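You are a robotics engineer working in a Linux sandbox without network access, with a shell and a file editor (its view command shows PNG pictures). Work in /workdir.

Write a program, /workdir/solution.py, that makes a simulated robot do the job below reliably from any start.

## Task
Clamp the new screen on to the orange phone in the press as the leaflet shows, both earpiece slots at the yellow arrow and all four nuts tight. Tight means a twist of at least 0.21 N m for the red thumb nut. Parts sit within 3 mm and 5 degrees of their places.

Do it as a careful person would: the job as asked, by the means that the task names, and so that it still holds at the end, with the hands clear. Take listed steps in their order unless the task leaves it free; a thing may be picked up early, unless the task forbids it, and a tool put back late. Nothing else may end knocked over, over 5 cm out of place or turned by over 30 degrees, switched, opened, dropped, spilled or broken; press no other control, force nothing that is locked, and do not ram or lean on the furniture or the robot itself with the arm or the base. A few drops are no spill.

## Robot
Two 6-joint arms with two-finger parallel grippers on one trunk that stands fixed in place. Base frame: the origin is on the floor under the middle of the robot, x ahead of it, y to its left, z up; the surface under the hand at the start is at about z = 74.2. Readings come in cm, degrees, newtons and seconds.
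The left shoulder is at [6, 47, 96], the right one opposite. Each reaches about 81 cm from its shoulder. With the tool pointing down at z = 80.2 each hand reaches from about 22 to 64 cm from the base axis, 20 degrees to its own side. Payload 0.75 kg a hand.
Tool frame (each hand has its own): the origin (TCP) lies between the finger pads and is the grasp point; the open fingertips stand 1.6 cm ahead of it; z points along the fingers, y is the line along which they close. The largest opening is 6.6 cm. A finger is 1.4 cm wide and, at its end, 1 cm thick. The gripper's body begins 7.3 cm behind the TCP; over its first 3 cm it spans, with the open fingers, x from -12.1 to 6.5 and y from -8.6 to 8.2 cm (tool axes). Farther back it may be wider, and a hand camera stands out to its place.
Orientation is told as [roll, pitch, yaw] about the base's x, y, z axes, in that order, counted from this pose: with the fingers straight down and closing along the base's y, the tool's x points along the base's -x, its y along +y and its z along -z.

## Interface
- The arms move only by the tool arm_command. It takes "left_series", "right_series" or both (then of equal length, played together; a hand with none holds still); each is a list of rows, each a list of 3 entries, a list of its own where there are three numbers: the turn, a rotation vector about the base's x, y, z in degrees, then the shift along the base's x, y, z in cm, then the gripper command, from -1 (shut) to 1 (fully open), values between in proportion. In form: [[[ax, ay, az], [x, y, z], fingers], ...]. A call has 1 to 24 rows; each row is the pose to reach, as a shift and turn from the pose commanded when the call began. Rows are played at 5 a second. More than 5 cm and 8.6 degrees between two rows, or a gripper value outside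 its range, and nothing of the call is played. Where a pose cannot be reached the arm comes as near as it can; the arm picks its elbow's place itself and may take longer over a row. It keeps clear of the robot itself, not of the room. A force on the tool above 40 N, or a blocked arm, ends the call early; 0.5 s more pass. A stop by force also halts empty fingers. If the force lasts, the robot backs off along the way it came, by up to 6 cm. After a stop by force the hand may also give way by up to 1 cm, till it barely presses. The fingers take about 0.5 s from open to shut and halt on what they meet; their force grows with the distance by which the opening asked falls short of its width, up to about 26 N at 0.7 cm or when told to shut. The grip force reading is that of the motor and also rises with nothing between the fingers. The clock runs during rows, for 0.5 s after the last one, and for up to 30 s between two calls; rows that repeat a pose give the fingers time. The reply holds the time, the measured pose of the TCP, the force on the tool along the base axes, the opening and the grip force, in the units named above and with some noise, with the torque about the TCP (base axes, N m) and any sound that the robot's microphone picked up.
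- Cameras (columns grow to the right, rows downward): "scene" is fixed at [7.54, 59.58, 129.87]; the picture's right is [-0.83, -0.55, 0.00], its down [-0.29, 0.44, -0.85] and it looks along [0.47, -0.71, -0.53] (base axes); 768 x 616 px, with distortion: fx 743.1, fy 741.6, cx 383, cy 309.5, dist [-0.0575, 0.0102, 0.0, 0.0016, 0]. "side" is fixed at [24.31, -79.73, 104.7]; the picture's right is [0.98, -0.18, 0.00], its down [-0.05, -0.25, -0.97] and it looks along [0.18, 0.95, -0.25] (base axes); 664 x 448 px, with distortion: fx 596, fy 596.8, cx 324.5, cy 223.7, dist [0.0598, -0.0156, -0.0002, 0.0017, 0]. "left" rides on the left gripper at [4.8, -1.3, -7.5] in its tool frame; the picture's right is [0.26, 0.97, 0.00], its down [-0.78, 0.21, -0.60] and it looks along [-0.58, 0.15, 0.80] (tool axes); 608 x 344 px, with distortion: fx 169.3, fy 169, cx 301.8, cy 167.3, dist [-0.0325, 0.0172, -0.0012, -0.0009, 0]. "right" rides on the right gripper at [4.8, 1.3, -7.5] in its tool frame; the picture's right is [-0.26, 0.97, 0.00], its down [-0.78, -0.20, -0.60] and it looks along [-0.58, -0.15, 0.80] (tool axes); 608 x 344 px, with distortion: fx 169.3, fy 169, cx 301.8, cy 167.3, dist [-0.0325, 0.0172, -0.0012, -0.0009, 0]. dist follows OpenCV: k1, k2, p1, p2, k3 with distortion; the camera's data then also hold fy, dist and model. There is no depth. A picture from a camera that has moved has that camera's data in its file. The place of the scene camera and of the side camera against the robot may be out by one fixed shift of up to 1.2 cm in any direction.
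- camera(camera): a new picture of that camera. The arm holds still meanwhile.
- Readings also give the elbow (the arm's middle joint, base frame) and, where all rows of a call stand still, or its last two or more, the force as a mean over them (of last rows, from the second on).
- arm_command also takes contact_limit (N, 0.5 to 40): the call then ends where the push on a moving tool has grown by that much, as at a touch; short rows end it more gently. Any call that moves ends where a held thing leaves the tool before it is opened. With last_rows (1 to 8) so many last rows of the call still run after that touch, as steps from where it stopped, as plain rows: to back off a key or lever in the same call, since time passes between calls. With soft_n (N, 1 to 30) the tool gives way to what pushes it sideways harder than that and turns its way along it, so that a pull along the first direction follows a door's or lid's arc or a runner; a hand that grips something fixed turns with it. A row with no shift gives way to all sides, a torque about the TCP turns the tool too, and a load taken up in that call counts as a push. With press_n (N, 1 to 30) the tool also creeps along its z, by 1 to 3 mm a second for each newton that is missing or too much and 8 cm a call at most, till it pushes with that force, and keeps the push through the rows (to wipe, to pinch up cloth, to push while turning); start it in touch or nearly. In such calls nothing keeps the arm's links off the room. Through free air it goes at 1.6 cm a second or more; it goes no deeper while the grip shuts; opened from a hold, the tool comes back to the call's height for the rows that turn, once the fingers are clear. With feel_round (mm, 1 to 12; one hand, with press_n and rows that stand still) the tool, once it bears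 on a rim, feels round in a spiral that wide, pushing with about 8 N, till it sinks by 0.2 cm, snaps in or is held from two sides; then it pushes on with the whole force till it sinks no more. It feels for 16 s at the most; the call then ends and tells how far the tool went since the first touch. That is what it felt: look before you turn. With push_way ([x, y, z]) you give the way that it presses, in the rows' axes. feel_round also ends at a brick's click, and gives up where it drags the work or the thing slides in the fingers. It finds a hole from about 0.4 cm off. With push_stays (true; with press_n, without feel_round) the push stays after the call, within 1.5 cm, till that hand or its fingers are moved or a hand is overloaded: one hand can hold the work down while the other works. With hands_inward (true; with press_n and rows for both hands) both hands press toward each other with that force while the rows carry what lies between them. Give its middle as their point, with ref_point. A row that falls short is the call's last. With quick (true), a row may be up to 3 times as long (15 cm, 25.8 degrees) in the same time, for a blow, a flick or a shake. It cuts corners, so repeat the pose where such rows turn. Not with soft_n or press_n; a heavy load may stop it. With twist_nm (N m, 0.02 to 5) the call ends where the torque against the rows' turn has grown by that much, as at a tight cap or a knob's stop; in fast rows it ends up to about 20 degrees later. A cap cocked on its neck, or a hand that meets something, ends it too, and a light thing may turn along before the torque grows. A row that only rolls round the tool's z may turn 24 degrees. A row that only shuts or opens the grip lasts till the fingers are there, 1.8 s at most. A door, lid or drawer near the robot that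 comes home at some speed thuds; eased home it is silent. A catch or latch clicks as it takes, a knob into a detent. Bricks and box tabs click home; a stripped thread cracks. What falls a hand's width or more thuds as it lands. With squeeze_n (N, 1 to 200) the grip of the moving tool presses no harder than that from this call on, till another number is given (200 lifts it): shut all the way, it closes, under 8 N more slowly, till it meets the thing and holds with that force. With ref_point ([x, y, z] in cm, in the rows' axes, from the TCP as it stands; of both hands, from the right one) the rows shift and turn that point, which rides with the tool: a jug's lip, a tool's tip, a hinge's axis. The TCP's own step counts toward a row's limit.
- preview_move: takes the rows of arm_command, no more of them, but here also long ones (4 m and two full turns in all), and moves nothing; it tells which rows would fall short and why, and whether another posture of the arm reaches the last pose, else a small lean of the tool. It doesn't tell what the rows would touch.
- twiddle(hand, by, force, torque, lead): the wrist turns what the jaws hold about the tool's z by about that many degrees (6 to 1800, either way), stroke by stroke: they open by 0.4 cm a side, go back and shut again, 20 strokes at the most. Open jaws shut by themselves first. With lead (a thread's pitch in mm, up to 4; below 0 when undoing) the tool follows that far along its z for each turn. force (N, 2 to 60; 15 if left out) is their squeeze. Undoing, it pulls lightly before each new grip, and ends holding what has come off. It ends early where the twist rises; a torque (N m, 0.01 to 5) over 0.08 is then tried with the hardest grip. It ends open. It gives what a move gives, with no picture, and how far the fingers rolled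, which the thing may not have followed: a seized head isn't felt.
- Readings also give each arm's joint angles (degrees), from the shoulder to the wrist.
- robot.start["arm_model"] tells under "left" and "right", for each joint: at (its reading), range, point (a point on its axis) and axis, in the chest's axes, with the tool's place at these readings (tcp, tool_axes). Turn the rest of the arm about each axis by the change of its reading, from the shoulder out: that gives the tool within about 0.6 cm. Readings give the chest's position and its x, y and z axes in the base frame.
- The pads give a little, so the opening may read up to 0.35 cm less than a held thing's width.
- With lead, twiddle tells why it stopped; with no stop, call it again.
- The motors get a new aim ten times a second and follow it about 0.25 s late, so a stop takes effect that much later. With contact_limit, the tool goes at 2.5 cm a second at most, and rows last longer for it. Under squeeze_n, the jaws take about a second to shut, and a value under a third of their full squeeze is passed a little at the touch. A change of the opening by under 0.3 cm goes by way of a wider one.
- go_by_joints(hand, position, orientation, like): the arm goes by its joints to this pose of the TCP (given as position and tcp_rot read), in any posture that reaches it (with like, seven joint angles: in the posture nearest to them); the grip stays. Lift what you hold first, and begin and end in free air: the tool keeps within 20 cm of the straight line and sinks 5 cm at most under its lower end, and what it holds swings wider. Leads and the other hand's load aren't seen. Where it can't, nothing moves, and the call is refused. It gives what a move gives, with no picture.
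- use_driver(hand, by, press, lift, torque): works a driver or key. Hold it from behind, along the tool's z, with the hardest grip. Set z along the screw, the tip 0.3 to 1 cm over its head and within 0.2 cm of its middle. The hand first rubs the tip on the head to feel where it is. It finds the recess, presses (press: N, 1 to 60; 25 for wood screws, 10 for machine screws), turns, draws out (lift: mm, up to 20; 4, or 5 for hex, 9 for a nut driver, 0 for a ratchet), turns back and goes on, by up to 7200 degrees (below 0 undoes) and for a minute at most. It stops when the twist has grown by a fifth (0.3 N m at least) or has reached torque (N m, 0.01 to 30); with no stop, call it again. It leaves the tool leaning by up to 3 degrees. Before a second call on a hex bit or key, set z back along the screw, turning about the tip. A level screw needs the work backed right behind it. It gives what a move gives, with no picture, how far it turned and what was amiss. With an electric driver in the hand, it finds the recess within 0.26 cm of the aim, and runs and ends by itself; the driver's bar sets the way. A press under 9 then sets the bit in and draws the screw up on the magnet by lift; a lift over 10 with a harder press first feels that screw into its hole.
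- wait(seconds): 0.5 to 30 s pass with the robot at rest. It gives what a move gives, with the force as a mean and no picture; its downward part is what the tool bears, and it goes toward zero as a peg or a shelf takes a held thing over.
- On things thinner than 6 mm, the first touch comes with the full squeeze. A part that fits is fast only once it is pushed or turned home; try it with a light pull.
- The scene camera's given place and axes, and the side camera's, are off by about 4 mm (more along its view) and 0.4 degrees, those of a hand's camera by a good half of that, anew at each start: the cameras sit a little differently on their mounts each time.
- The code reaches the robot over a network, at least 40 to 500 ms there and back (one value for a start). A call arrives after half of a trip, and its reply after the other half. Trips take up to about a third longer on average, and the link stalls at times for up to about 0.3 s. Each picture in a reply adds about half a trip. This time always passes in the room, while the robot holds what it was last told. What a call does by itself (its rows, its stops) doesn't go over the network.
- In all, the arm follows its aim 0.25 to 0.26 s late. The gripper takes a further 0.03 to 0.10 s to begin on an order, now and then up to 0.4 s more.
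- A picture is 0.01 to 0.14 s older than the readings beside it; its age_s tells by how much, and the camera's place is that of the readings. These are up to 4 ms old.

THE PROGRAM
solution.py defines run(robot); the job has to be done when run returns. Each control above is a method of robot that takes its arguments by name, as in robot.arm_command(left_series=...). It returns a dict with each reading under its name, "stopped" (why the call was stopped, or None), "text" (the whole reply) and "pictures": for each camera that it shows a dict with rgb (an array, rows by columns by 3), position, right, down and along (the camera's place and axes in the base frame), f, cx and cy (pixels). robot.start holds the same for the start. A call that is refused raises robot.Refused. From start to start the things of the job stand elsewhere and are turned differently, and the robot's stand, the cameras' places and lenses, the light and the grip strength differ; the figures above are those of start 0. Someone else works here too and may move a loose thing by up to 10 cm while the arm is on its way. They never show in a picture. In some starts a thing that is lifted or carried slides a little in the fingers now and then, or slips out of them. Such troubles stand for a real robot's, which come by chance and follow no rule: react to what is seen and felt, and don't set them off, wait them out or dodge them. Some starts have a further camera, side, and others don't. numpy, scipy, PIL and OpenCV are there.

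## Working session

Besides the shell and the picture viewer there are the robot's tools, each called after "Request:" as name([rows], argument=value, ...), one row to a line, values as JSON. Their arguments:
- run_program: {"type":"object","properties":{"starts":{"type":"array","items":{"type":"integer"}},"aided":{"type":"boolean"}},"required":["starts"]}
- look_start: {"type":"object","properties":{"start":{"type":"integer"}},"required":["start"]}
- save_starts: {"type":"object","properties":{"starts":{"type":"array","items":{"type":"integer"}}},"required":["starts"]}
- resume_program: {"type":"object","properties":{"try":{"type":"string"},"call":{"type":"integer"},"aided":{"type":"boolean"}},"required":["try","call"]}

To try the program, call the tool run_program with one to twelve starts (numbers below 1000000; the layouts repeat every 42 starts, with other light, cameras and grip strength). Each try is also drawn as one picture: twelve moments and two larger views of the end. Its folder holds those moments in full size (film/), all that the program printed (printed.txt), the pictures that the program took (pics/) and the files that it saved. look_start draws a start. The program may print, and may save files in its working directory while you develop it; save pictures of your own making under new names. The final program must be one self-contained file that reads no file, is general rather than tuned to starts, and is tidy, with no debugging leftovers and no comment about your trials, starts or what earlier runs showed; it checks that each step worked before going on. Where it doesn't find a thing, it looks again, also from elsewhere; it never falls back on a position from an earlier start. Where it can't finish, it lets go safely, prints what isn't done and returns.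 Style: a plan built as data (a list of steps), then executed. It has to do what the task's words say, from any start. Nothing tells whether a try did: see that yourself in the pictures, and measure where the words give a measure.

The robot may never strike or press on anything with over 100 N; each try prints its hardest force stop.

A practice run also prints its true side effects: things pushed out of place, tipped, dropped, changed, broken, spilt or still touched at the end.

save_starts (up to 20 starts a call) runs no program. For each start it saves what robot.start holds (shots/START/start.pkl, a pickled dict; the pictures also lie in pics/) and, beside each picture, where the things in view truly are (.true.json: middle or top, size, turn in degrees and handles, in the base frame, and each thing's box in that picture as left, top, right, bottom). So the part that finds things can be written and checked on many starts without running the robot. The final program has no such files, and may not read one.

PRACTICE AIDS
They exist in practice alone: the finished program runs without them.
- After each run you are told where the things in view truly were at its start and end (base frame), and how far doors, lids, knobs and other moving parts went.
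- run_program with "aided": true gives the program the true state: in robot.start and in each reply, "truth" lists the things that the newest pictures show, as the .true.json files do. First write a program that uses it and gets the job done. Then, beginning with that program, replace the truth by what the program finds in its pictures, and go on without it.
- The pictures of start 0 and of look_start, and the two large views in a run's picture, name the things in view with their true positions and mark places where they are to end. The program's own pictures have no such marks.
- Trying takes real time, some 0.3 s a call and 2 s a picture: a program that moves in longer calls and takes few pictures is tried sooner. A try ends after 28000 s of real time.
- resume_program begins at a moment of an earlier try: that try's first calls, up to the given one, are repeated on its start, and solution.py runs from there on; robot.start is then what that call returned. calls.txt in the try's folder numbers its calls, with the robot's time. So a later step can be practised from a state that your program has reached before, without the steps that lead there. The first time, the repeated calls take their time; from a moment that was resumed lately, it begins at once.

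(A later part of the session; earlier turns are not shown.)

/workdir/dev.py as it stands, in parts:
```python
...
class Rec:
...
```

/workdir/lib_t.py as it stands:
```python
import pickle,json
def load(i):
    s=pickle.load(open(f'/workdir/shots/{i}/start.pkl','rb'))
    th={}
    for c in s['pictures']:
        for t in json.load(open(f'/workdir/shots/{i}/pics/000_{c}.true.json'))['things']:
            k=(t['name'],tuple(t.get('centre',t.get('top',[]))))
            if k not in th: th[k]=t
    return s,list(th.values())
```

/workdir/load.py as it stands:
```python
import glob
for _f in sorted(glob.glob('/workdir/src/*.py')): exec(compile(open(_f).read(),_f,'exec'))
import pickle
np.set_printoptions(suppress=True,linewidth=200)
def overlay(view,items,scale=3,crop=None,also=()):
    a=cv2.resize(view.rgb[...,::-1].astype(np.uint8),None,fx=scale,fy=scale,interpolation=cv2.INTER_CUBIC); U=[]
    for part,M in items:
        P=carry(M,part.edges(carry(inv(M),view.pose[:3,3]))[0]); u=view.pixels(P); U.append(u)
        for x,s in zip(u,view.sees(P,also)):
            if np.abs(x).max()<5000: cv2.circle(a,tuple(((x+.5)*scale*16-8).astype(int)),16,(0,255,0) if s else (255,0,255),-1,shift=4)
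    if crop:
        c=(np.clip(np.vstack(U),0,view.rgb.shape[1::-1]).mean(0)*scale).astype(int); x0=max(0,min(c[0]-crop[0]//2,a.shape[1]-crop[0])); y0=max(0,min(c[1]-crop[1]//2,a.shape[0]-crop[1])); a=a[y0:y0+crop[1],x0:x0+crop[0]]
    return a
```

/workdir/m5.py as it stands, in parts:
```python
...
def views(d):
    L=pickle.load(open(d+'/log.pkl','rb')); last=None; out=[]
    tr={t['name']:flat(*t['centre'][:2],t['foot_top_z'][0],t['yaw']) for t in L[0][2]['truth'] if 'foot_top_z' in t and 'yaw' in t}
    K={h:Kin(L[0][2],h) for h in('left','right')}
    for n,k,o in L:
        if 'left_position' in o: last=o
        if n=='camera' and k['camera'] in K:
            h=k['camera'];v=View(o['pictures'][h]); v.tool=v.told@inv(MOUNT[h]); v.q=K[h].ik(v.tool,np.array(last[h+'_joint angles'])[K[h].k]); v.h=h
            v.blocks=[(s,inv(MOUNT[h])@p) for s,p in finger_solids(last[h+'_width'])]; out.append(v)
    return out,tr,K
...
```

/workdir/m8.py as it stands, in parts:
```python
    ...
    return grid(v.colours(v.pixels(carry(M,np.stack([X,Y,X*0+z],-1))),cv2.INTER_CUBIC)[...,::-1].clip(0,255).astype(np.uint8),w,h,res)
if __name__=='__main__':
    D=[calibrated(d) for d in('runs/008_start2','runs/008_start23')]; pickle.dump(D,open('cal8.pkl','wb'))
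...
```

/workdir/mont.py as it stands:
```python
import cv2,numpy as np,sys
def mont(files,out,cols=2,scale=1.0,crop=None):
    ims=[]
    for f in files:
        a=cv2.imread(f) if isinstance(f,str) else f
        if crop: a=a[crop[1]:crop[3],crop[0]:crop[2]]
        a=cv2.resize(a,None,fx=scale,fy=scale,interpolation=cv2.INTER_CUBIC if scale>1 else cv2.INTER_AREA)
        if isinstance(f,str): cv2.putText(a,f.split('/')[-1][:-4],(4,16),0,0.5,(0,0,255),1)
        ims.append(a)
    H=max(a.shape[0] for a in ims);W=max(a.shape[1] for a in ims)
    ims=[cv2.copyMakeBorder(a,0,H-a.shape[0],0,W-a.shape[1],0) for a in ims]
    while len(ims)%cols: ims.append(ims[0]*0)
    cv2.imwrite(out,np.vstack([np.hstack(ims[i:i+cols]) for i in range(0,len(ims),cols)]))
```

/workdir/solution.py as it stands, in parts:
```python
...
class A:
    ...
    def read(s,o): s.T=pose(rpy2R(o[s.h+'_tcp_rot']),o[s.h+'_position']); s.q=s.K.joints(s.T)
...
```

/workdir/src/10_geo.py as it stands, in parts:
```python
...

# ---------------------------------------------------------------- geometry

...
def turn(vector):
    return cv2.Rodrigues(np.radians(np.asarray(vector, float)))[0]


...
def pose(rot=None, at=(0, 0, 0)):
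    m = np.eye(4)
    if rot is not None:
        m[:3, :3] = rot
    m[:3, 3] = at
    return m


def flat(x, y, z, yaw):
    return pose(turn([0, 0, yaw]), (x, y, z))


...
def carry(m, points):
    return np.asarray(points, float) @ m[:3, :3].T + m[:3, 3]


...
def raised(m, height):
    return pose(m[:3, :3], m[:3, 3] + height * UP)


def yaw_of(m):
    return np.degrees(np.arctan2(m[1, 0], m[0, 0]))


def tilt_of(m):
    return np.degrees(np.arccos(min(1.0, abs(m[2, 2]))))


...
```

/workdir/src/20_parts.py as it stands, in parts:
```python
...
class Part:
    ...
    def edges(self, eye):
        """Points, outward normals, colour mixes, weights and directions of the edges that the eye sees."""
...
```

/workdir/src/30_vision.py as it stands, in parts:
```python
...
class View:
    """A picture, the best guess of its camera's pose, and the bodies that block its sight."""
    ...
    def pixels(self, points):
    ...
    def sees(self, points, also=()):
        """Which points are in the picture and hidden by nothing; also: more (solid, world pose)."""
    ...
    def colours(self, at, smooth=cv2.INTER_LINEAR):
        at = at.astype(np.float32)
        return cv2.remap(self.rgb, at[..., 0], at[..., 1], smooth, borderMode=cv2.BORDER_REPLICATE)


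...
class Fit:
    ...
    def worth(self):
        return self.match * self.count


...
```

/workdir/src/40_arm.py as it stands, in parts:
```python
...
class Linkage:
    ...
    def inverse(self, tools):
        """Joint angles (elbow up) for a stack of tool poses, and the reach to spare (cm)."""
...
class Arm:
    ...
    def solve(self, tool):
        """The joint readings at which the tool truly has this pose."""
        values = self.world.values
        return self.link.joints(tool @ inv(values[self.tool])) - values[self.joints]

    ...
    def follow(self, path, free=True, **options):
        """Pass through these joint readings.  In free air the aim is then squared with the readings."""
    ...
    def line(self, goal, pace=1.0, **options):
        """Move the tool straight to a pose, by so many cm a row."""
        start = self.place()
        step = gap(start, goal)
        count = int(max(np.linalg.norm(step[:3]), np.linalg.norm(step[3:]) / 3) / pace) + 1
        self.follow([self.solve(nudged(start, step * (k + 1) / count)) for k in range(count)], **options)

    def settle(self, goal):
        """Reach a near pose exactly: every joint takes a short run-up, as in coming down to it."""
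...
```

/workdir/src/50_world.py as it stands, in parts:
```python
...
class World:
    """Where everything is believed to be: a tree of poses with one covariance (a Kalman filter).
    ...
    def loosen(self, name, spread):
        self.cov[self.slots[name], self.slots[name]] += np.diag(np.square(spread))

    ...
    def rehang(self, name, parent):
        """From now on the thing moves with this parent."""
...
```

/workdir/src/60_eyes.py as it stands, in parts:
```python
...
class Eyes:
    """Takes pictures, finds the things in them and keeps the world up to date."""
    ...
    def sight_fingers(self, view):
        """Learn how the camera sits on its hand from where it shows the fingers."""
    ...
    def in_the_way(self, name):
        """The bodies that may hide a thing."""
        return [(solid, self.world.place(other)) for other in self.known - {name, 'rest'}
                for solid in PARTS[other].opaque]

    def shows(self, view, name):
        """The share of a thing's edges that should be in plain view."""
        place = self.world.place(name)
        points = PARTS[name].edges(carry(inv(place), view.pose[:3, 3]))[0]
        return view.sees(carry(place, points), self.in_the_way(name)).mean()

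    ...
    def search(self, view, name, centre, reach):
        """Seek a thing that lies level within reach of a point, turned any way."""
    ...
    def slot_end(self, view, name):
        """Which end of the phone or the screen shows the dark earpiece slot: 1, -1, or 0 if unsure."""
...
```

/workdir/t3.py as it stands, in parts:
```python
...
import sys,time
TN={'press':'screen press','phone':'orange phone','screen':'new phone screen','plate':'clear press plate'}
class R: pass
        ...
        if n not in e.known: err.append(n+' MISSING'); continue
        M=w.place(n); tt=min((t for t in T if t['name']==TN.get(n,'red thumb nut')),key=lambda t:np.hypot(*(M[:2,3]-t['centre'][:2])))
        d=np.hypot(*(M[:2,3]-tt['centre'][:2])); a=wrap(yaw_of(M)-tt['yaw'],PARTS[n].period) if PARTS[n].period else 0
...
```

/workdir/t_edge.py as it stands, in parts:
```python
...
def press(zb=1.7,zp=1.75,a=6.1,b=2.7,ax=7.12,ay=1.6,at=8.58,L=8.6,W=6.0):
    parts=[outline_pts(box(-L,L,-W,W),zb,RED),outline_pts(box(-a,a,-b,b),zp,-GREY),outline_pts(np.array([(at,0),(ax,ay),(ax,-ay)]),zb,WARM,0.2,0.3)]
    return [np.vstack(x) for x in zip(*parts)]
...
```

```bash
cd /workdir; cat > src/70_plan.py <<'E'

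# ---------------------------------------------------------------- planning


class Hold:
    """How a part is taken: its width, the opening, the fingertips' height, the squeeze, and the leeway along it."""

    def __init__(self, width, opening, floor, squeeze, leeway):
        self.width, self.opening, self.floor, self.squeeze, self.leeway = width, opening, floor, squeeze, leeway


HOLDS = {PHONE: Hold(5.8, WIDEST, 0.1, 22, 1.5), SCREEN: Hold(5.8, WIDEST, 0.05, 14, 1.5),
         PLATE: Hold(1.7, 4.2, 1.7, 26, 1.2), NUT: Hold(2.75, 4.4, 0.6, 14, 0.0)}
SEATS = {'phone': flat(0, 0, DECK + 0.135, 0), 'screen': flat(0, 0, DECK + 0.8, 0), 'plate': flat(0, 0, 3.0, 0)}
TWINS = {PLATE: (0, 180), NUT: range(0, 360, 15)}  # turns that make no difference to the job


def spun(place, angle):
    return place @ flat(0, 0, 0, angle)


def grip_pose(floor, lean, spin=0.0, along=0.0):
    """The tool in a part's frame: leaning about its closing line, the lowest corner of its tips at floor."""
    rot = turn([0, 0, spin]) @ turn([0, lean, 0]) @ DOWN_TOOL
    return pose(rot, np.array([along, 0, floor + 0.7 * abs(np.sin(np.radians(lean)))]) - 1.6 * rot[:, 2])


class Room:
    """The things around, as points that the hand must keep clear of."""

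    def __init__(self, world, names):
        self.points = np.vstack([carry(world.place(name), PARTS[name].cloud) for name in names]
                                + [np.array([[0, 0, TABLE]])])
        self.back = max(65.0, self.points[:, 0].max())  # the leaflet leans back from about here

    def clearance(self, tool, opening, load=(), graze=False):
        """The least gap round the hand and its load (solid, pose in the tool's frame).

        With graze, the fingertips may be as low as they like."""
        near = self.points[np.linalg.norm(self.points - tool[:3, 3], axis=1) < 24]
        near = np.vstack([near, [tool[0, 3], tool[1, 3], TABLE - 5]])
        local = carry(inv(tool), near)
        corners = carry(tool, HAND_CORNERS)
        gaps = [min(solid.clearance(local).min() for solid in HAND_BODY) - 0.5, corners[:, 2].min() - TABLE - 0.5,
                (self.back + 0.7 * (corners[:, 2] - TABLE) - corners[:, 0]).min()]
        lowest = carry(tool, [(x, 0, 1.6) for x in (0.7, -0.7)])[:, 2].min()
        beside = local[(near[:, 2] > lowest - 0.02) | (near[:, 2] < TABLE - 1)] if graze else local
        beside = np.c_[beside[:, 0], np.abs(beside[:, 1]) - opening / 2, beside[:, 2]]
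        gaps += [solid.clearance(beside).min() for solid in (FINGER_BODY, FINGER_ROOT)]
        for solid, place in load:
            gaps.append(solid.clearance(carry(inv(place), local)).min())
            lowest = min(lowest, carry(tool @ place, solid.corners)[:, 2].min())
        return min(gaps) if graze else min(gaps + [lowest - TABLE - 1.0])


def easiest(arm, tools, room, opening, strain=None):
    """The cost and the index of the easiest of some tool poses that has room."""
    strain = arm.strain(tools) if strain is None else strain
    for k in np.argsort(strain):
        if np.isinf(strain[k]):
            break
        gap_left = room.clearance(tools[k], opening, graze=True)
        if gap_left > 0.25:
            return strain[k] + 2 * max(0, 0.8 - gap_left), k
    return np.inf, None


def grips_for(part):
    """The ways to hold a part, as (cost, the tool in the part's frame)."""
    hold = HOLDS[part]
    spins = (0,) if part in TWINS else (0, 180)
    shifts = np.unique(hold.leeway * np.array([-1, -0.5, 0, 0.5, 1]))
    return [((lean / 25) ** 2 + 0.25 * (lean < 0) + 0.3 * along ** 2, grip_pose(hold.floor, lean, spin, along))
            for lean in range(-45, 36, 5) for spin in spins for along in shifts]


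def plan_carry(arm, part, start, goal, room):
    """The easiest way for an arm to take a part from one pose to another: (cost, grip, twin turn at the start)."""
    twins, opening = TWINS.get(part, (0,)), HOLDS[part].opening
    options = []
    for cost, grip in grips_for(part):
        ends = [np.array([spun(place, angle) @ grip for angle in twins]) for place in (start, goal)]
        strains = [arm.strain(tools) for tools in ends]
        options.append((cost + strains[0].min() + strains[1].min(), cost, grip, ends, strains))
    best = np.inf, None, None
    for bound, cost, grip, ends, strains in sorted(options, key=lambda option: option[0]):
        if bound >= best[0]:
            break
        (first, k), (second, _) = (easiest(arm, t, room, opening, s) for t, s in zip(ends, strains))
        if cost + first + second < best[0]:
            best = cost + first + second, grip, twins[k]
    return best


def stroke_range(arm, stud, grip, room, opening):
    """The longest run of turns about a stud, rising, that an arm can make with this grip."""
    angles = np.arange(-180, 180, 5.0)
    tools = np.array([spun(stud, angle) @ grip for angle in angles])
    fine = arm.strain(tools) < 1.6
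    fine[fine] = [room.clearance(tool, opening, graze=True) > 0.3 for tool in tools[fine]]
    roll = arm.link.inverse(tools)[0][:, 5]
    best, run = [], []
    for k in range(2 * len(angles)):
        j = k % len(angles)
        run = [] if not fine[j] else run + [angles[0] + 5 * k] if abs(roll[j] - roll[j - 1]) < 30 else []
        best = run if len(run) > len(best) else best
    return best
E
cat > t4.py <<'E'
from load import *
from lib_t import load
import sys,time
TN={'press':'screen press','phone':'orange phone','screen':'new phone screen','plate':'clear press plate'}
class R: pass
def setup(i):
    s,T=load(i); r=R(); r.start=s; w=World(); arms={h:Arm(r,h,w) for h in('left','right')}
    for n,tn in TN.items():
        t=[t for t in T if t['name']==tn][0]; w.put(n,None,flat(*t['centre'][:2],t['foot_top_z'][0],t['yaw']),LYING)
    for n,t in zip(NUTS,[t for t in T if t['name']=='red thumb nut']): w.put(n,None,flat(*t['centre'][:2],TABLE,0),LYING)
    w.put('rest',None,raised(w.place('screen'),-1.2),LYING)
    return w,arms
def lean(g): return round(np.degrees(np.arcsin(g[2,0])))
if __name__=='__main__':
  for i in range(42):
    w,arms=setup(i); out=f'{i:2d}'; t0=time.time(); P=w.place('press')
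    for n in('phone','screen','plate'):
        room=Room(w,set(PARTS)-{n}); res=[(plan_carry(a,PARTS[n],w.place(n),P@SEATS[n],room),h) for h,a in arms.items()]
        (c,g,tw),h=min(res,key=lambda x:x[0][0]); out+=f' {n[:2]} '+(f'{h[0]}{lean(g):3d} {c:3.1f}' if g is not None else '--------')
        w.put(n,'press',SEATS[n],LYING)
    room=Room(w,{'press','plate'})
    for x,y in STUDS:
        res=[]
        for h,a in arms.items():
            for l in range(0,-46,-5):
                rg=stroke_range(a,P@flat(x,y,4.4,0),grip_pose(.6,l),room,3.6)
                if len(rg)>12: res.append((-l,h[0],5*(len(rg)-1))); break
        out+=' |'+' '.join(f'{h}{l}/{n}' for l,h,n in sorted(res))
    print(out,flush=True)
E
time python t4.py
```

```text
 0 ph l 15 0.7 sc l 15 1.6 pl -------- |r0/335 |l0/335 r0/335 |r0/325 l10/110 |r0/335 l25/75
 1 ph l  0 0.0 sc l  0 0.9 pl l 25 1.5 |l0/335 |l0/335 r40/60 |l0/335 r25/80 |l0/335
 2 ph l  5 0.1 sc l  0 1.7 pl r 15 0.7 |r0/335 l15/70 |l0/335 r0/335 |l0/335 r15/95 |l0/330 r0/335
 3 ph l 15 0.7 sc l 10 4.4 pl -------- |r10/115 l30/60 |l0/335 r10/85 |l5/140 r30/60 |r0/335 l15/90
 4 ph l  0 0.0 sc l  5 1.1 pl l 35 2.5 |r0/335 l15/100 |l0/335 r10/85 |l0/335 r25/80 |l0/335 r0/335
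 5 ph l  0 0.0 sc -------- pl -------- |l10/105 r25/80 |l0/335 r35/60 |l0/335 |l0/335 r5/95
 6 ph l  0 0.0 sc l  0 0.8 pl l 30 2.5 |l5/165 r15/95 |l0/335 r15/80 |l0/335 |l0/335 r0/335
 7 ph l  0 0.0 sc l  0 0.8 pl l-40 4.4 |l5/145 r5/70 |l0/335 r25/70 |l0/335 |l0/335 r0/335
 8 ph l  0 0.0 sc l  0 0.8 pl l 15 0.6 |l0/335 r15/100 |l0/335 r25/65 |l0/335 |l0/335 r0/335
 9 ph l  0 0.0 sc l  0 0.8 pl l 25 1.6 |l0/335 r30/60 |l0/335 r20/70 |l0/335 r5/160 |l0/335
10 ph l 10 0.3 sc l 10 1.2 pl r-40 4.5 |r0/335 l25/60 |l0/335 r0/335 |l5/160 r15/90 |r0/335 l10/95
11 ph l  0 0.0 sc l  0 0.9 pl -------- |l10/80 r45/60 |l0/335 r40/70 |l0/335 |l0/335 r10/65
12 ph l  0 0.0 sc l  0 0.8 pl l 30 2.5 |l0/335 r10/100 |l0/335 r20/80 |l0/335 |l0/335 r0/335
13 ph l  5 0.1 sc l  0 1.2 pl l-40 4.4 |r0/335 l20/75 |l0/335 r10/110 |l0/335 r25/75 |r0/335 l5/165
14 ph l  0 0.0 sc l  0 0.8 pl -------- |l0/335 r15/80 |l0/335 |l0/335 r45/60 |l0/335
15 ph l  5 0.1 sc l  5 0.9 pl -------- |r5/110 l15/70 |l0/335 r10/70 |l0/335 r30/65 |l0/335 r0/335
16 ph l  0 0.1 sc l  0 0.8 pl r 30 2.2 |r5/90 l10/90 |l0/335 r15/95 |l0/335 r30/60 |l0/335 r0/335
17 ph l  0 0.1 sc l  0 0.9 pl -------- |r5/70 l15/80 |l0/335 r20/85 |l0/335 |l0/335 r0/335
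18 ph l  0 0.1 sc l  5 0.9 pl l 30 2.7 |r0/335 l15/80 |l0/335 r5/175 |l0/335 r20/75 |l0/305 r0/335
19 ph l  0 0.0 sc l  0 0.8 pl l 10 0.4 |l0/335 r20/75 |l0/335 r35/60 |l0/335 |l0/335 r5/150
20 ph l-10 0.7 sc l 10 1.1 pl r 20 1.3 |r0/335 l30/70 |l0/335 r0/335 |l5/125 r10/65 |r0/335 l10/115
21 ph l 15 0.8 sc -------- pl r 20 0.8 |l10/95 r35/65 |r0/335 l10/90 |l0/335 r15/100 |r15/95 l30/60
22 ph l  0 0.1 sc l  0 0.8 pl l-40 4.4 |l5/120 r15/95 |l0/335 r15/70 |l0/335 |l0/335 r0/335
23 ph l  0 0.0 sc l  0 0.8 pl r 30 1.9 |r0/335 l10/110 |l0/335 r0/335 |l0/335 r15/85 |l0/335 r0/335
24 ph l  5 0.1 sc l  5 2.5 pl -------- |l15/65 r15/80 |l0/335 r20/75 |l0/335 |l0/330 r0/335
25 ph l  0 0.0 sc l  0 0.9 pl -------- |l5/80 |l0/335 r35/60 |l0/335 |l0/335 r10/70
26 ph l  0 0.1 sc l  5 1.2 pl r 30 3.0 |r10/60 l15/90 |l0/335 r25/80 |l0/335 |l0/335 r0/335
27 ph l 20 1.2 sc -------- pl -------- |l0/335 r0/335 |r0/335 |r0/335 l30/65 |r10/70 l15/95
28 ph l 15 1.0 sc -------- pl r 30 2.3 |r0/335 |l0/335 r0/335 |r5/80 l10/70 |r0/335 l20/80
29 ph l 20 1.1 sc -------- pl -------- |r25/75 |l0/335 r30/70 |l15/75 |r5/155 l15/60
30 ph l  0 0.0 sc l  0 0.8 pl l 20 0.9 |l0/335 |l0/335 r25/85 |l0/340 r10/80 |l0/335
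31 ph l  0 0.0 sc l  0 0.8 pl -------- |r5/95 l10/115 |l0/335 r20/80 |l0/335 |l0/335 r0/335
32 ph l  0 0.1 sc l  0 0.8 pl l 15 0.5 |l0/335 r40/70 |l0/335 |l0/335 |l0/335 r20/65
33 ph l  0 0.1 sc l  0 0.8 pl -------- |l10/65 r40/60 |l0/335 r45/60 |l0/335 |l0/335 r15/90
34 ph l 10 0.2 sc -------- pl -------- |r0/335 l25/75 |l0/335 r0/335 |l0/335 r15/70 |r0/335 l10/100
35 ph l  0 0.2 sc l  0 0.9 pl r-40 4.4 |r5/120 l15/95 |l0/335 r0/335 |l0/335 r15/70 |r0/335 l10/70
36 ph l  0 0.0 sc l  0 0.8 pl r 35 2.8 |l5/100 r5/145 |l0/335 r15/100 |l0/335 r30/60 |l0/335 r0/335
37 ph l  0 0.0 sc l  5 1.1 pl l-40 4.1 |l5/170 r20/90 |l0/335 r30/65 |l0/335 |l0/335 r0/335
38 ph l 25 1.4 sc l 20 2.8 pl r 20 0.9 |r0/335 |l0/335 r0/335 |r5/75 l20/90 |r0/335 l30/70
39 ph l 30 2.1 sc -------- pl r 20 0.8 |r10/80 |l0/335 r20/60 |l20/70 |r0/335 l20/90
40 ph l  0 0.0 sc l 15 1.8 pl -------- |l0/330 |l0/335 |l0/335 |l0/335 r20/75
41 ph l 10 0.3 sc l 10 1.1 pl r 20 1.2 |r0/335 l35/60 |l0/335 r0/335 |l0/335 r5/155 |r0/335 l15/85
real	0m44.567s
user	0m44.573s
sys	0m0.164s
```

```bash
cd /workdir; cat > t1.py <<'E'
from t4 import *
for i in (0,1,5,29):
    w,arms=setup(i); P=w.place('press'); print(P[:3,3],yaw_of(P),[a.link.shoulder.round(1) for a in arms.values()],arms['left'].link.upper,arms['left'].link.fore)
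    for x,y in STUDS:
        S=P@flat(x,y,4.4,0); print(S[:3,3].round(1),[(np.hypot(*(S[:2,3]-a.link.shoulder[:2])).round(1),[z.round(1) for z in a.link.inverse((S@grip_pose(.6,0))[None])][1]) for a in arms.values()])
E
python t1.py
```

```text
[40.7 -6.7 74.2] -86.0 [array([ 6., 47., 96.]), array([  6., -47.,  96.])] 30.58948185242764 30.000993316820377
[ 45.5 -11.4  78.6] [(np.float64(70.5), array([-10.5])), (np.float64(53.2), array([6.9]))]
[35.9 -2.  78.6] [(np.float64(57.4), array([2.7])), (np.float64(54.1), array([6.]))]
[44.8 -1.4 78.6] [(np.float64(62.0), array([-1.9])), (np.float64(59.9), array([0.1]))]
[ 36.6 -12.   78.6] [(np.float64(66.5), array([-6.5])), (np.float64(46.5), array([13.6]))]
[42.7 16.1 74.2] 88.0 [array([ 6., 47., 96.]), array([  6., -47.,  96.])] 30.580493782802137 30.002309911070917
[38.4 21.3 78.6] [(np.float64(41.4), array([18.7])), (np.float64(75.6), array([-15.5]))]
[47.  10.9 78.6] [(np.float64(54.6), array([5.4])), (np.float64(70.9), array([-10.9]))]
[38.1 11.2 78.6] [(np.float64(48.1), array([12.])), (np.float64(66.4), array([-6.4]))]
[47.3 21.  78.6] [(np.float64(48.8), array([11.2])), (np.float64(79.5), array([-19.5]))]
[45.4  8.2 74.2] -92.0 [array([ 6., 47., 96.]), array([  6., -47.,  96.])] 30.58055264379632 29.9991033199515
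[49.7  3.  78.6] [(np.float64(62.0), array([-2.])), (np.float64(66.4), array([-6.4]))]
[41.1 13.4 78.6] [(np.float64(48.6), array([11.4])), (np.float64(69.9), array([-9.8]))]
[50.  13.1 78.6] [(np.float64(55.6), array([4.5])), (np.float64(74.5), array([-14.5]))]
[40.8  3.3 78.6] [(np.float64(55.9), array([4.2])), (np.float64(61.2), array([-1.1]))]
[51.5  2.1 74.2] -91.0 [array([ 6., 47., 96.]), array([  6., -47.,  96.])] 30.582091164601568 30.00229824494154
[55.9 -3.  78.6] [(np.float64(70.6), array([-10.6])), (np.float64(66.5), array([-6.5]))]
[47.1  7.2 78.6] [(np.float64(57.2), array([2.8])), (np.float64(68.1), array([-8.]))]
[56.   7.1 78.6] [(np.float64(64.0), array([-4.])), (np.float64(73.7), array([-13.6]))]
[47.  -2.9 78.6] [(np.float64(64.6), array([-4.5])), (np.float64(60.2), array([-0.2]))]
```

```bash
cd /workdir; cat > t5.py <<'E'
from t4 import *
for i in range(42):
    w,arms=setup(i); P=w.place('press'); out=''
    for n in('phone','screen','plate'):
        room=Room(w,set(PARTS)-{n}); part=PARTS[n]; H=HOLDS[part]; M=w.place(n)
        res=[(plan_carry(a,part,M,P@SEATS[n],room),h) for h,a in arms.items()]
        c=min(r[0][0] for r in res)
        if c>3:
            o=f' | {n} ({M[0,3]:.0f},{M[1,3]:.0f},{yaw_of(M):.0f}) d={min(np.hypot(*(M[:2,3]-a.link.shoulder[:2])) for a in arms.values()):.0f}'
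            for base,op,lee in ([(0,H.opening,1.5)]+([(90,6.6,0)] if n=='plate' else [])):
                for psi in (0,10,20,30):
                    best=(np.inf,)
                    for h,a in arms.items():
                        for l in range(-50,41,5):
                            G=[grip_pose(H.floor,l,base+sp+sg*psi,al) for sp in(0,180) for sg in(1,-1) for al in(-lee,0,lee)]
                            c,k=easiest(a,np.array([M@g for g in G]),room,op)
                            if c+(l/25)**2<best[0]: best=(c+(l/25)**2,h[0],l,base,psi,G[k])
                    if best[0]<np.inf:
                        ok=easiest(arms['left' if best[1]=='l' else 'right'],np.array([spun(P@SEATS[n],t)@best[5] for t in TWINS.get(part,(0,))]),room,op)[0]
                        o+=f' [{best[1]} lean {best[2]} spin {base} psi {psi} c {best[0]:.1f} place {ok:.1f}]'; break
            out+=o
        w.put(n,'press',SEATS[n],LYING)
    if out: print(i,out,flush=True)
E
time python t5.py
```

```text
0  | plate (57,-2,-83) d=67 [l lean -50 spin 0 psi 0 c 4.8 place 0.2] [r lean -30 spin 90 psi 0 c 2.0 place 0.0]
3  | screen (60,24,90) d=59 [l lean -5 spin 0 psi 0 c 0.1 place inf] | plate (62,2,-90) d=72 [l lean -45 spin 0 psi 20 c 4.4 place 0.7] [l lean -40 spin 90 psi 30 c 4.1 place 0.2]
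5  | screen (61,20,68) d=61 [l lean -20 spin 0 psi 20 c 0.9 place inf] | plate (62,1,-84) d=72 [l lean -45 spin 0 psi 20 c 3.8 place 0.3] [r lean -50 spin 90 psi 20 c 5.6 place 0.1]
7  | plate (56,5,83) d=66 [l lean -40 spin 0 psi 0 c 3.5 place 0.0] [l lean -25 spin 90 psi 0 c 1.2 place 0.0]
10  | plate (56,-1,-88) d=68 [r lean -40 spin 0 psi 0 c 3.5 place 0.1] [r lean -35 spin 90 psi 0 c 2.7 place 0.0]
11  | plate (62,7,-90) d=69 [l lean -35 spin 0 psi 20 c 2.5 place 0.4] [l lean -35 spin 90 psi 10 c 2.3 place 0.0]
13  | plate (57,0,-85) d=69 [l lean -40 spin 0 psi 0 c 3.4 place 0.1] [r lean -35 spin 90 psi 10 c 3.8 place 0.0]
14  | plate (63,8,-89) d=69 [l lean -35 spin 0 psi 20 c 2.3 place 0.0] [l lean -35 spin 90 psi 0 c 3.3 place 0.1]
15  | plate (57,2,-90) d=68 [l lean -50 spin 0 psi 0 c 5.0 place 0.2] [l lean -30 spin 90 psi 10 c 2.5 place 0.0]
17  | plate (57,3,-93) d=68 [l lean -35 spin 0 psi 10 c 2.4 place 0.1] [l lean -35 spin 90 psi 0 c 2.6 place 0.0]
21  | screen (57,16,60) d=60 [l lean -10 spin 0 psi 10 c 0.8 place inf]
22  | plate (56,2,-90) d=68 [l lean -40 spin 0 psi 0 c 3.3 place 0.2] [l lean -35 spin 90 psi 0 c 3.7 place 0.0]
24  | plate (59,2,-90) d=70 [l lean -45 spin 0 psi 10 c 3.9 place 0.3] [l lean -40 spin 90 psi 10 c 3.7 place 0.1]
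25  | plate (62,7,-90) d=69 [l lean -35 spin 0 psi 20 c 2.5 place 0.7] [l lean -30 spin 90 psi 20 c 1.9 place 0.1]
27  | screen (63,16,90) d=65 [l lean -30 spin 0 psi 10 c 1.9 place inf] | plate (61,-4,-82) d=70 [r lean -45 spin 0 psi 20 c 4.2 place 0.3] [r lean -40 spin 90 psi 0 c 3.5 place 0.1]
28  | screen (58,15,72) d=61 [l lean -25 spin 0 psi 0 c 2.3 place inf]
29  | screen (60,21,102) d=60 [l lean -5 spin 0 psi 0 c 0.2 place inf] | plate (66,-14,-85) d=69 [r lean -35 spin 90 psi 0 c 2.2 place 0.8]
31  | plate (56,-6,-78) d=65 [r lean -25 spin 0 psi 10 c 1.8 place 0.0] [r lean -20 spin 90 psi 0 c 0.8 place 0.5]
33  | plate (63,7,-90) d=69 [l lean -35 spin 0 psi 20 c 2.9 place 0.2] [l lean -35 spin 90 psi 10 c 2.7 place 0.1]
34  | screen (59,15,79) d=62 [l lean -25 spin 0 psi 0 c 2.1 place inf] | plate (57,-1,-87) d=68 [l lean -50 spin 0 psi 0 c 5.2 place 0.2] [r lean -40 spin 90 psi 0 c 3.9 place 0.0]
35  | plate (57,-3,-90) d=68 [r lean -40 spin 0 psi 0 c 3.5 place 0.0] [r lean -30 spin 90 psi 10 c 1.8 place 0.2]
37  | plate (56,2,-91) d=67 [l lean -40 spin 0 psi 0 c 3.2 place 0.1] [l lean -35 spin 90 psi 0 c 2.5 place 0.0]
39  | screen (63,17,64) d=64 [l lean -30 spin 0 psi 30 c 2.6 place inf]
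40  | plate (62,9,-93) d=68 [l lean -35 spin 0 psi 20 c 2.4 place 0.7] [l lean -30 spin 90 psi 0 c 2.3 place 0.0]
real	0m37.482s
user	0m37.495s
sys	0m0.160s
```

```bash
cd /workdir; cat > t1.py <<'E'
from t4 import *
import collections
D=collections.defaultdict(list)
for i in range(42):
    for t in load(i)[1]: D[t['name']].append((*t['centre'][:2],*t.get('size',[0,0,0])))
for n,v in D.items(): v=np.array(v); print(n,len(v),'x',v[:,0].min(),v[:,0].max(),'y',v[:,1].min(),v[:,1].max(),'|y|',np.abs(v[:,1]).min(),v[0,2:])
from mont import mont
ims=[]
for i in(3,21,39,40):
    v=View(load(i)[0]['pictures']['scene']); y,x=np.meshgrid(np.arange(60,-60,-.2),np.arange(85,25,-.2)); ims.append(v.colours(v.pixels(np.stack([x,y,0*x+TABLE],-1)))[...,::-1].astype(np.uint8))
mont(ims,'v/a.png',2)
E
python t1.py
```

```text
screen press 42 x 36.8 51.5 y -7.2 16.6 |y| 0.1 [17.2 12.   4.7]
orange phone 42 x 36.9 50.7 y 9.1 41.7 |y| 9.1 [12.4  5.8  0.8]
new phone screen 42 x 51.2 63.5 y 14.0 35.4 |y| 14.0 [12.4  5.8  0.5]
clear press plate 42 x 53.6 66.5 y -25.5 12.4 |y| 0.5 [14.  11.2  3.6]
red thumb nut 168 x 31.7 63.3 y -35.1 0.6 |y| 0.6 [2.8 2.8 1.7]
screen rest 39 x 51.2 63.5 y 14.0 35.4 |y| 14.0 [10.   5.6  1.2]
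press leaflet 10 x 74.5 79.9 y -6.9 9.1 |y| 0.9 [42.  19.3 26.5]
new port board 32 x 39.0 49.0 y 37.0 52.0 |y| 37.0 [1.6 3.8 0.4]
board rest 24 x 39.0 49.0 y 37.0 52.0 |y| 37.0 [5.8 3.4 1.2]
yellow cloth 18 x 33.2 38.2 y -59.7 -39.7 |y| 39.7 [0. 0. 0.]
yellow scrap tray 8 x 55.5 60.5 y 37.0 52.0 |y| 37.0 [10.   8.   1.8]
screen carton 3 x 75.0 80.0 y 35.0 40.0 |y| 35.0 [ 9. 15.  6.]
burnt port board 2 x 58.0 63.0 y 60.0 65.0 |y| 60.0 [1.6 3.8 0.4]
blue tray 1 x 55.5 55.5 y -55.5 -55.5 |y| 55.5 [22.5 22.5  3. ]
```

View /workdir/v/a.png

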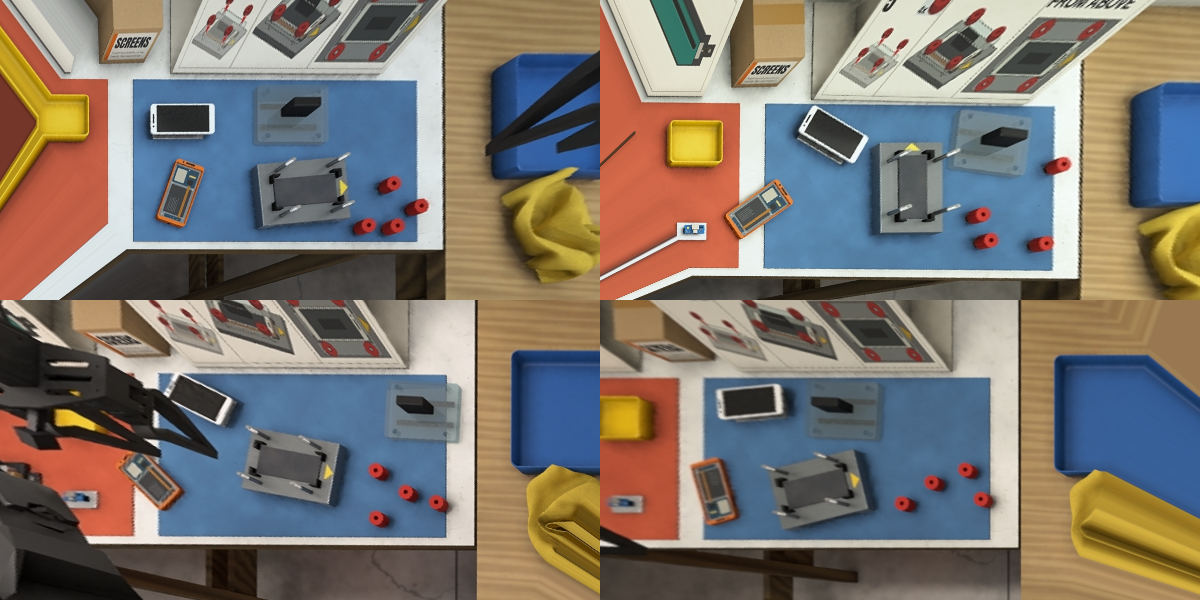

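```bash
cd /workdir; cat > src/80_job.py <<'E'

# --------------------------------------------------------------------- job

FINGERTIPS = np.array([(0, 3, 1.6), (0, -3, 1.6)])
NUDGED = (0.25, 0.25, 0.02, 0.1, 0.1, 1.5)  # how far a loose thing may shift unnoticed
SLID = (0.15, 0.03, 0.15, 0.6, 2.0, 0.6)    # and a held one, in the tool's axes
JOSTLED = (0.03, 0.03, 0.0, 0.0, 0.0, 0.15)


class Trouble(Exception):
    """A step didn't work out."""


def outpost(hand, x, y, z, yaw, lean=0):
    """A tool pose given for the left hand, or its mirror image for the right one."""
    side = 1 if hand == 'left' else -1
    return pose(turn([0, 0, side * yaw]) @ turn([0, -lean, 0]) @ DOWN_TOOL, (x, side * y, z))


class Job:
    def __init__(self, robot):
        self.world = World()
        self.arms = {hand: Arm(robot, hand, self.world) for hand in ('left', 'right')}
        self.eyes = Eyes(robot, self.world, self.arms)
        self.parked = set()

    # ---- moving about

    def room(self, *without):
        return Room(self.world, self.eyes.known - set(without))

    def park(self, arm):
        if arm not in self.parked:
            self.travel(arm, outpost(arm.hand, 30, 40, 97, -35), alone=False)
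            self.parked.add(arm)

    def travel(self, arm, goal, alone=True):
        """Go to a pose by the joints, rising over what is in the way, and come down on it from above."""
        if alone:
            for other in self.arms.values():
                if other is not arm:
                    self.park(other)
        self.parked.discard(arm)
        room = self.room(arm.holds)
        load = [(solid, self.world.place(arm.holds, arm.tool)) for solid in PARTS[arm.holds].solids] if arm.holds else []
        end, pace = arm.solve(goal), 2.0 if arm.holds else 3.5
        count = int(max(np.abs(end - arm.q).max() / 2.2, np.linalg.norm(gap(arm.place(), goal)[:3])) / pace) + 3
        shares = np.linspace(0, 1, count + 1)
        shares = 0.5 * shares + 0.25 * (1 - np.cos(np.pi * shares))
        tools = [arm.place(arm.q + share * (end - arm.q)) for share in shares]
        lifts = np.array([next((h for h in np.arange(0, 16, 0.7) if room.clearance(raised(tool, h), arm.width, load) > 1.4), 16)
                          for tool in tools])
        spots = np.array([tool[:3, 3] for tool in tools])
        apart = np.linalg.norm(spots[:, None] - spots, axis=2)
        lifts = np.maximum((lifts - 0.7 * np.maximum(apart - 2.5, 0)).max(1), 0)
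        if lifts[0] > 0.3:
            arm.line(raised(tools[0], lifts[0]), pace=1.5, hold=0)
        arm.follow([arm.solve(raised(tool, lift)) for tool, lift in zip(tools[1:], lifts[1:])])
        if lifts[-1] > 0.3 and not arm.stopped:
            arm.line(goal)
        if arm.stopped:
            raise Trouble(f'the {arm.hand} arm was stopped on its way: {arm.stopped}')

    def watch(self, arm, name=None):
        """Look with a hand's camera at the press and at the thing in hand or ahead; is that where believed?"""
        view = self.eyes.look(arm.camera)
        self.view = view
        if self.eyes.shows(view, 'press') > 0.15:
            self.world.loosen('press', JOSTLED)
            self.eyes.track(view, 'press', need=0.5)
        if name:
            self.world.loosen(name, SLID if name == arm.holds else NUDGED)
            return self.eyes.track(view, name)

    def align(self, arm, name, goal, points, tolerance, tries=5):
        """Bring the tool to a goal that is worked out anew after each look; points of the tool must meet it."""
        for attempt in range(tries):
            if not self.watch(arm, name):
                raise Trouble(f'the {name} is not where it was')
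            misses = carry(goal(), points) - carry(arm.place(), points)
            miss = max(np.linalg.norm(misses[:, :2], axis=1).max(), np.abs(misses[:, 2]).max() / 3.5)
            if miss < tolerance * (1 + 0.15 * attempt) or attempt == tries - 1:
                return miss
            arm.settle(goal())

    # ---- finding things

    def seek(self, view, names):
        for name in names:
            if name not in self.eyes.known:
                level = TABLE + REST_HEIGHT * (name == 'screen')
                self.eyes.search(view, name, np.array([50, 0, level]), 45)

    def survey(self):
        names = ['press', 'phone', 'screen', 'plate'] + NUTS
        for arm in self.arms.values():
            self.park(arm)
        for camera in self.eyes.fixed:
            view = self.eyes.look(camera)
            for name in names:
                if name in self.eyes.known:
                    self.eyes.track(view, name)
            self.seek(view, names)
        for arm in self.arms.values():
            for post in ((36, 16, 93, -25, 0), (44, 14, 90, -75, 12), (38, 4, 89, 10, 0)):
                self.travel(arm, outpost(arm.hand, *post))
                view = self.eyes.look(arm.camera)
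                self.eyes.sight_fingers(view)
                for name in names:
                    if name in self.eyes.known and self.eyes.shows(view, name) > 0.5:
                        self.eyes.track(view, name)
                self.seek(view, names)
        self.world.put('rest', None, raised(self.world.place('screen'), -REST_HEIGHT), LYING)
        self.eyes.known.add('rest')

    # ---- picking up and setting down

    def turn_over(self, name, angle):
        self.world.values[name] = spun(self.world.values[name], angle)

    def pick(self, arm, name, grip):
        hold = HOLDS[PARTS[name]]
        level = tilt_of(self.world.place(name))
        twist = yaw_of(self.world.place(name))

        def goal(lift=0.0):
            return raised(self.world.place(name) @ grip, lift)

        hover = PARTS[name].cloud[:, 2].max() - hold.floor + 0.6
        arm.opening = hold.opening
        self.travel(arm, goal(hover + 3))
        if not self.watch(arm, name):
            raise Trouble(f'the {name} is not where it was')
        arm.line(goal(hover))
        self.align(arm, name, lambda: goal(hover), FINGERTIPS, 0.15)
        arm.line(goal(), pace=0.5, free=False)
        self.watch(arm, name)
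        self.mark('down', arm, name, goal())
        arm.grip(SHUT, hold.squeeze)
        self.world.rehang(name, arm.tool)
        self.world.loosen(name, (0.1, 0.2, 0.1, 1.5, 1.5, 2.0))
        arm.holds = name
        arm.line(raised(arm.place(), 2.5), pace=0.7)
        if abs(arm.width - hold.width) > 0.5 or not self.watch(arm, name):
            raise Trouble(f'the {name} is not in the hand')
        self.mark('lifted', arm, name, goal())

    def lower(self, arm, name, seat, hover, tolerance, depth=0.3):
        """Bring the held thing down on its seat in the press."""
        part = PARTS[name]
        twins = [spun(seat, angle) for angle in TWINS.get(part, (0,))] if part is not NUT else [seat]
        grip = inv(self.world.place(name, arm.tool))
        _, k = easiest(arm, np.array([self.world.place('press') @ twin @ grip for twin in twins]), self.room(name), arm.width)
        seat = twins[k or 0]

        def goal(lift=0.0):
            return raised(self.world.place('press') @ seat @ inv(self.world.place(name, arm.tool)), lift)

        self.travel(arm, goal(hover + 2.5))
        if not self.watch(arm, name):
            raise Trouble(f'the {name} is not in the hand')
        arm.line(goal(hover))
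        points = carry(inv(grip), np.c_[box(-5, 5, -3, 3), np.zeros(4)] * (part is not NUT))
        self.align(arm, name, lambda: goal(hover), points, tolerance, tries=7)
        self.mark('hover', arm, name, goal())
        arm.line(goal(-depth), pace=0.4, free=False)
        self.watch(arm, name)
        self.mark('seated', arm, name, goal())

    def let_go(self, arm, parent='press'):
        name, arm.holds = arm.holds, None
        self.world.rehang(name, parent)
        self.world.loosen(name, (0.1, 0.1, 0.15, 1, 1, 1))
        arm.grip(min(WIDEST, arm.width + 1.0))
        arm.line(raised(arm.place(), 4), pace=0.8)
        self.watch(arm, name)
        self.mark('left', arm, name, arm.place())

    def seat(self, name):
        part, room = PARTS[name], self.room(name)
        goal = self.world.place('press') @ SEATS[name]
        if name == 'screen':
            arm = self.arms['left']
            self.travel(arm, pose(turn([0, 0, -20]) @ DOWN_TOOL, self.world.place(name)[:3, 3] + (-4, 1, 9)))
            self.watch(arm, name)
            end = self.eyes.slot_end(self.view, name)
            print('slot end', end)
            if end < 0:
                self.turn_over(name, 180)
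        plans = [(*plan_carry(arm, part, self.world.place(name), goal, room), arm) for arm in self.arms.values()]
        cost, grip, twin, arm = min(plans, key=lambda plan: plan[0])
        self.turn_over(name, twin)
        self.pick(arm, name, grip)
        self.lower(arm, name, SEATS[name], {'phone': 1.0, 'screen': 0.5, 'plate': 1.7}[name], 0.08)
        self.let_go(arm)

    def mark(self, *details):
        pass
E
cat > hooks.py <<'E'
"""Development only: logging and overlays wrapped round the program's classes."""
import pickle,time,traceback,sys
from dev import Rec
LOG=[]
def P(*a):
    LOG.append(' '.join(f'{x:.2f}' if isinstance(x,float) else str(np.round(x,2)).replace('  ',' ') if isinstance(x,np.ndarray) else str(x) for x in a))
def overlay_(view,items,scale=2):
    a=cv2.resize(view.rgb[...,::-1].astype(np.uint8),None,fx=scale,fy=scale,interpolation=cv2.INTER_CUBIC)
    for part,M,also in items:
        if not part.outlines: continue
        Q=carry(M,part.edges(carry(inv(M),view.pose[:3,3]))[0]); u=view.pixels(Q)
        for x,s in zip(u,view.sees(Q,also)):
            if s: cv2.circle(a,tuple(((x+.5)*scale*16-8).astype(int)),12,(0,255,0),-1,shift=4)
    return a
np.set_printoptions(suppress=True,linewidth=200)
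STATE={'n':0,'fit':None}
_fit=fit_edges
def fit_edges(*a,**k):
    f=_fit(*a,**k)
    if STATE['fit'] is None or f.worth()>STATE['fit'].worth(): STATE['fit']=f
    return f
_look=Eyes.look
def look(s,camera,picture=None):
    v=_look(s,camera,picture); STATE['n']+=1; STATE['view']=v; v.n=STATE['n']; return v
Eyes.look=look
_track=Eyes.track
def track(s,view,name,*a,**k):
    STATE['fit']=None; before=s.world.place(name,view.camera); ok=_track(s,view,name,*a,**k); f=STATE['fit']
    P(f'   v{view.n}',view.camera,name,'ok' if ok else 'FAIL',f'{f.match:.2f} {f.count}/{f.total}',f'{np.linalg.norm(gap(before,s.world.place(name,view.camera))[:3]):.2f}')
    if not ok: cv2.imwrite(f'fail_{view.n:03d}_{name.replace(" ","")}.jpg',overlay_(view,[(PARTS[name],f.place,s.in_the_way(name))]))
    return ok
Eyes.track=track
def shot(job,tag):
    v=STATE['view']; v.pose=job.world.place(v.camera)
    cv2.imwrite(f'm_{v.n:03d}_{tag}.jpg',overlay_(v,[(PARTS[n],job.world.place(n),job.eyes.in_the_way(n)) for n in job.eyes.known]))
def mark(s,tag,arm,name,goal):
    w=s.world; o=STATE['rec'].last
    P(f'#{len(STATE["rec"].log)-1} t={o["time_s"]:.0f}',tag,name,arm.hand,'miss',gap(goal,arm.place()),'w',arm.width,'F',np.array(o[arm.hand+'_contact_force']).round(0))
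    P('      in press',gap(np.eye(4),w.place(name,'press')),'in tool',w.place(name,arm.tool)[:3,3],'z',w.place(name)[2,3]-TABLE); shot(s,tag)
Job.mark=mark
_align=Job.align
def align(s,*a,**k):
    n=STATE['n']; m=_align(s,*a,**k); P('  align',float(m),'looks',STATE['n']-n); return m
Job.align=align
def checkpoint(job,tag):
    rec=STATE['rec']; refs=[job.eyes]+list(job.arms.values())
    for x in refs: x.robot=None
    d={'values':job.world.values,'parents':job.world.parents,'slots':job.world.slots,'cov':job.world.cov,'known':job.eyes.known,'parked':[a.hand for a in job.parked],
       'arms':{h:{k:v for k,v in a.__dict__.items() if k not in('robot','world','link')} for h,a in job.arms.items()},'start':STATE['start0'],
       'job':{k:v for k,v in job.__dict__.items() if k not in('world','arms','eyes','parked','view','robot')},'eyes':{k:v for k,v in job.eyes.__dict__.items() if k not in('world','arms','robot')}}
    pickle.dump(d,open(f'ck_{tag}.pkl','wb'))
    for x in refs: x.robot=rec
    P('CHECKPOINT',tag,'call',len(rec.log)-1)
def restore(rec,path):
    d=pickle.load(open(path,'rb')); rec.start=STATE['start0']=d['start']; job=Job(rec); w=job.world
    w.values,w.parents,w.slots,w.cov=d['values'],d['parents'],d['slots'],d['cov']; job.eyes.__dict__.update(d['eyes']); job.parked={job.arms[h] for h in d['parked']}
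    job.__dict__.update(d['job'])
    for h,a in job.arms.items(): a.__dict__.update(d['arms'][h])
    return job
def devrun(robot,main):
    rec=STATE['rec']=Rec(robot); STATE['start0']=robot.start
    try: main(rec)
    except Exception: LOG.append(traceback.format_exc()); print(LOG[-1][-300:])
    finally:
        open('log.txt','w').write('\n'.join(LOG)+'\n')
        pickle.dump([(n,k,{a:b for a,b in o.items() if a!='pictures'}) for n,k,o in rec.log],open('log.pkl','wb'))
E
cat > build.py <<'E'
import sys,glob
s=''.join(open(f).read().rstrip('\n')+'\n\n' for f in sorted(glob.glob('/workdir/src/*.py'))).rstrip('\n')+'\n'
if len(sys.argv)>1: s+="\nimport sys\nsys.path.insert(0,'/workdir')\n"+open('/workdir/hooks.py').read()+open(sys.argv[1]).read()
open('/workdir/solution.py','w').write(s); compile(s,'solution.py','exec')
E
cat > x1.py <<'E'
def main(r):
    job=Job(r); job.survey()
    for h,a in job.arms.items(): P(h,job.world.values[a.joints],gap(MOUNT[h],job.world.values[h]))
    for n in sorted(job.eyes.known): P(n,job.world.place(n)[:3,3],yaw_of(job.world.place(n)))
    for n in('phone','screen','plate'):
        checkpoint(job,n); job.seat(n)
    checkpoint(job,'nuts')
def run(robot): devrun(robot,main)
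E
python build.py x1.py
```

```text
(no output)
```

Request:
run_program(starts=[2])

```text
start 2: the program ran to its end; ended at 116 s after 59 calls; force stops 0; side effects: none; picture: runs/011_start2/film.png
truly, at the start (base frame, cm): screen press middle [38.7, -0.6, 76.5], turned -90.0 degrees; orange phone middle [39.9, 15.2, 74.6], turned 175.0 degrees; new phone screen middle [57.5, 17.3, 75.6], turned 67.0 degrees; clear press plate middle [55.5, -7.5, 76.0], turned -104.0 degrees; red thumb nut middle [34.5, -13.2, 75.0], turned -44.0 degrees; red thumb nut middle [41.0, -25.7, 75.0], turned 171.0 degrees; red thumb nut middle [44.5, -15.0, 75.0], turned 139.0 degrees; red thumb nut middle [50.6, -24.3, 75.0], turned 116.0 degrees; screen rest middle [57.5, 17.3, 74.8], turned -113.0 degrees; new port board middle [39.0, 42.0, 75.6], turned 0.0 degrees; board rest middle [39.0, 42.0, 74.8], turned -90.0 degrees
truly, at the end (base frame, cm): screen press middle [38.7, -0.6, 76.5], turned -90.0 degrees; orange phone middle [38.7, -0.6, 76.4], turned -90.0 degrees; new phone screen middle [47.7, 5.8, 75.1], turned -86.0 degrees; clear press plate middle [55.5, -7.5, 76.0], turned -104.0 degrees; red thumb nut middle [34.5, -13.2, 75.0], turned -44.0 degrees; red thumb nut middle [41.0, -25.7, 75.0], turned 171.0 degrees; red thumb nut middle [44.5, -15.0, 75.0], turned 139.0 degrees; red thumb nut middle [50.6, -24.3, 75.0], turned 116.0 degrees; screen rest middle [56.8, 17.7, 74.8], turned -113.0 degrees; yellow cloth middle [33.2, -54.7, 75.8]; press leaflet middle [74.7, -2.9, 87.3], turned -91.0 degrees; blue tray middle [55.5, -55.5, 75.5], turned -90.0 degrees; board rest middle [39.0, 42.0, 74.8], turned -90.0 degrees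; yellow scrap tray middle [55.5, 42.0, 75.1], turned -90.0 degrees; screen carton middle [75.0, 30.0, 77.0], turned -88.0 degrees
slot end 0
^^^^^^^^^^^^^^^^^
  File "solution.py", line 1017, in travel
    raise Trouble(f'the {arm.hand} arm was stopped on its way: {arm.stopped}')
<run_path>.Trouble: the left arm was stopped on its way: stopped in row 9 (left hand): the held thing left the tool; the commanded pose is now the measured one
```

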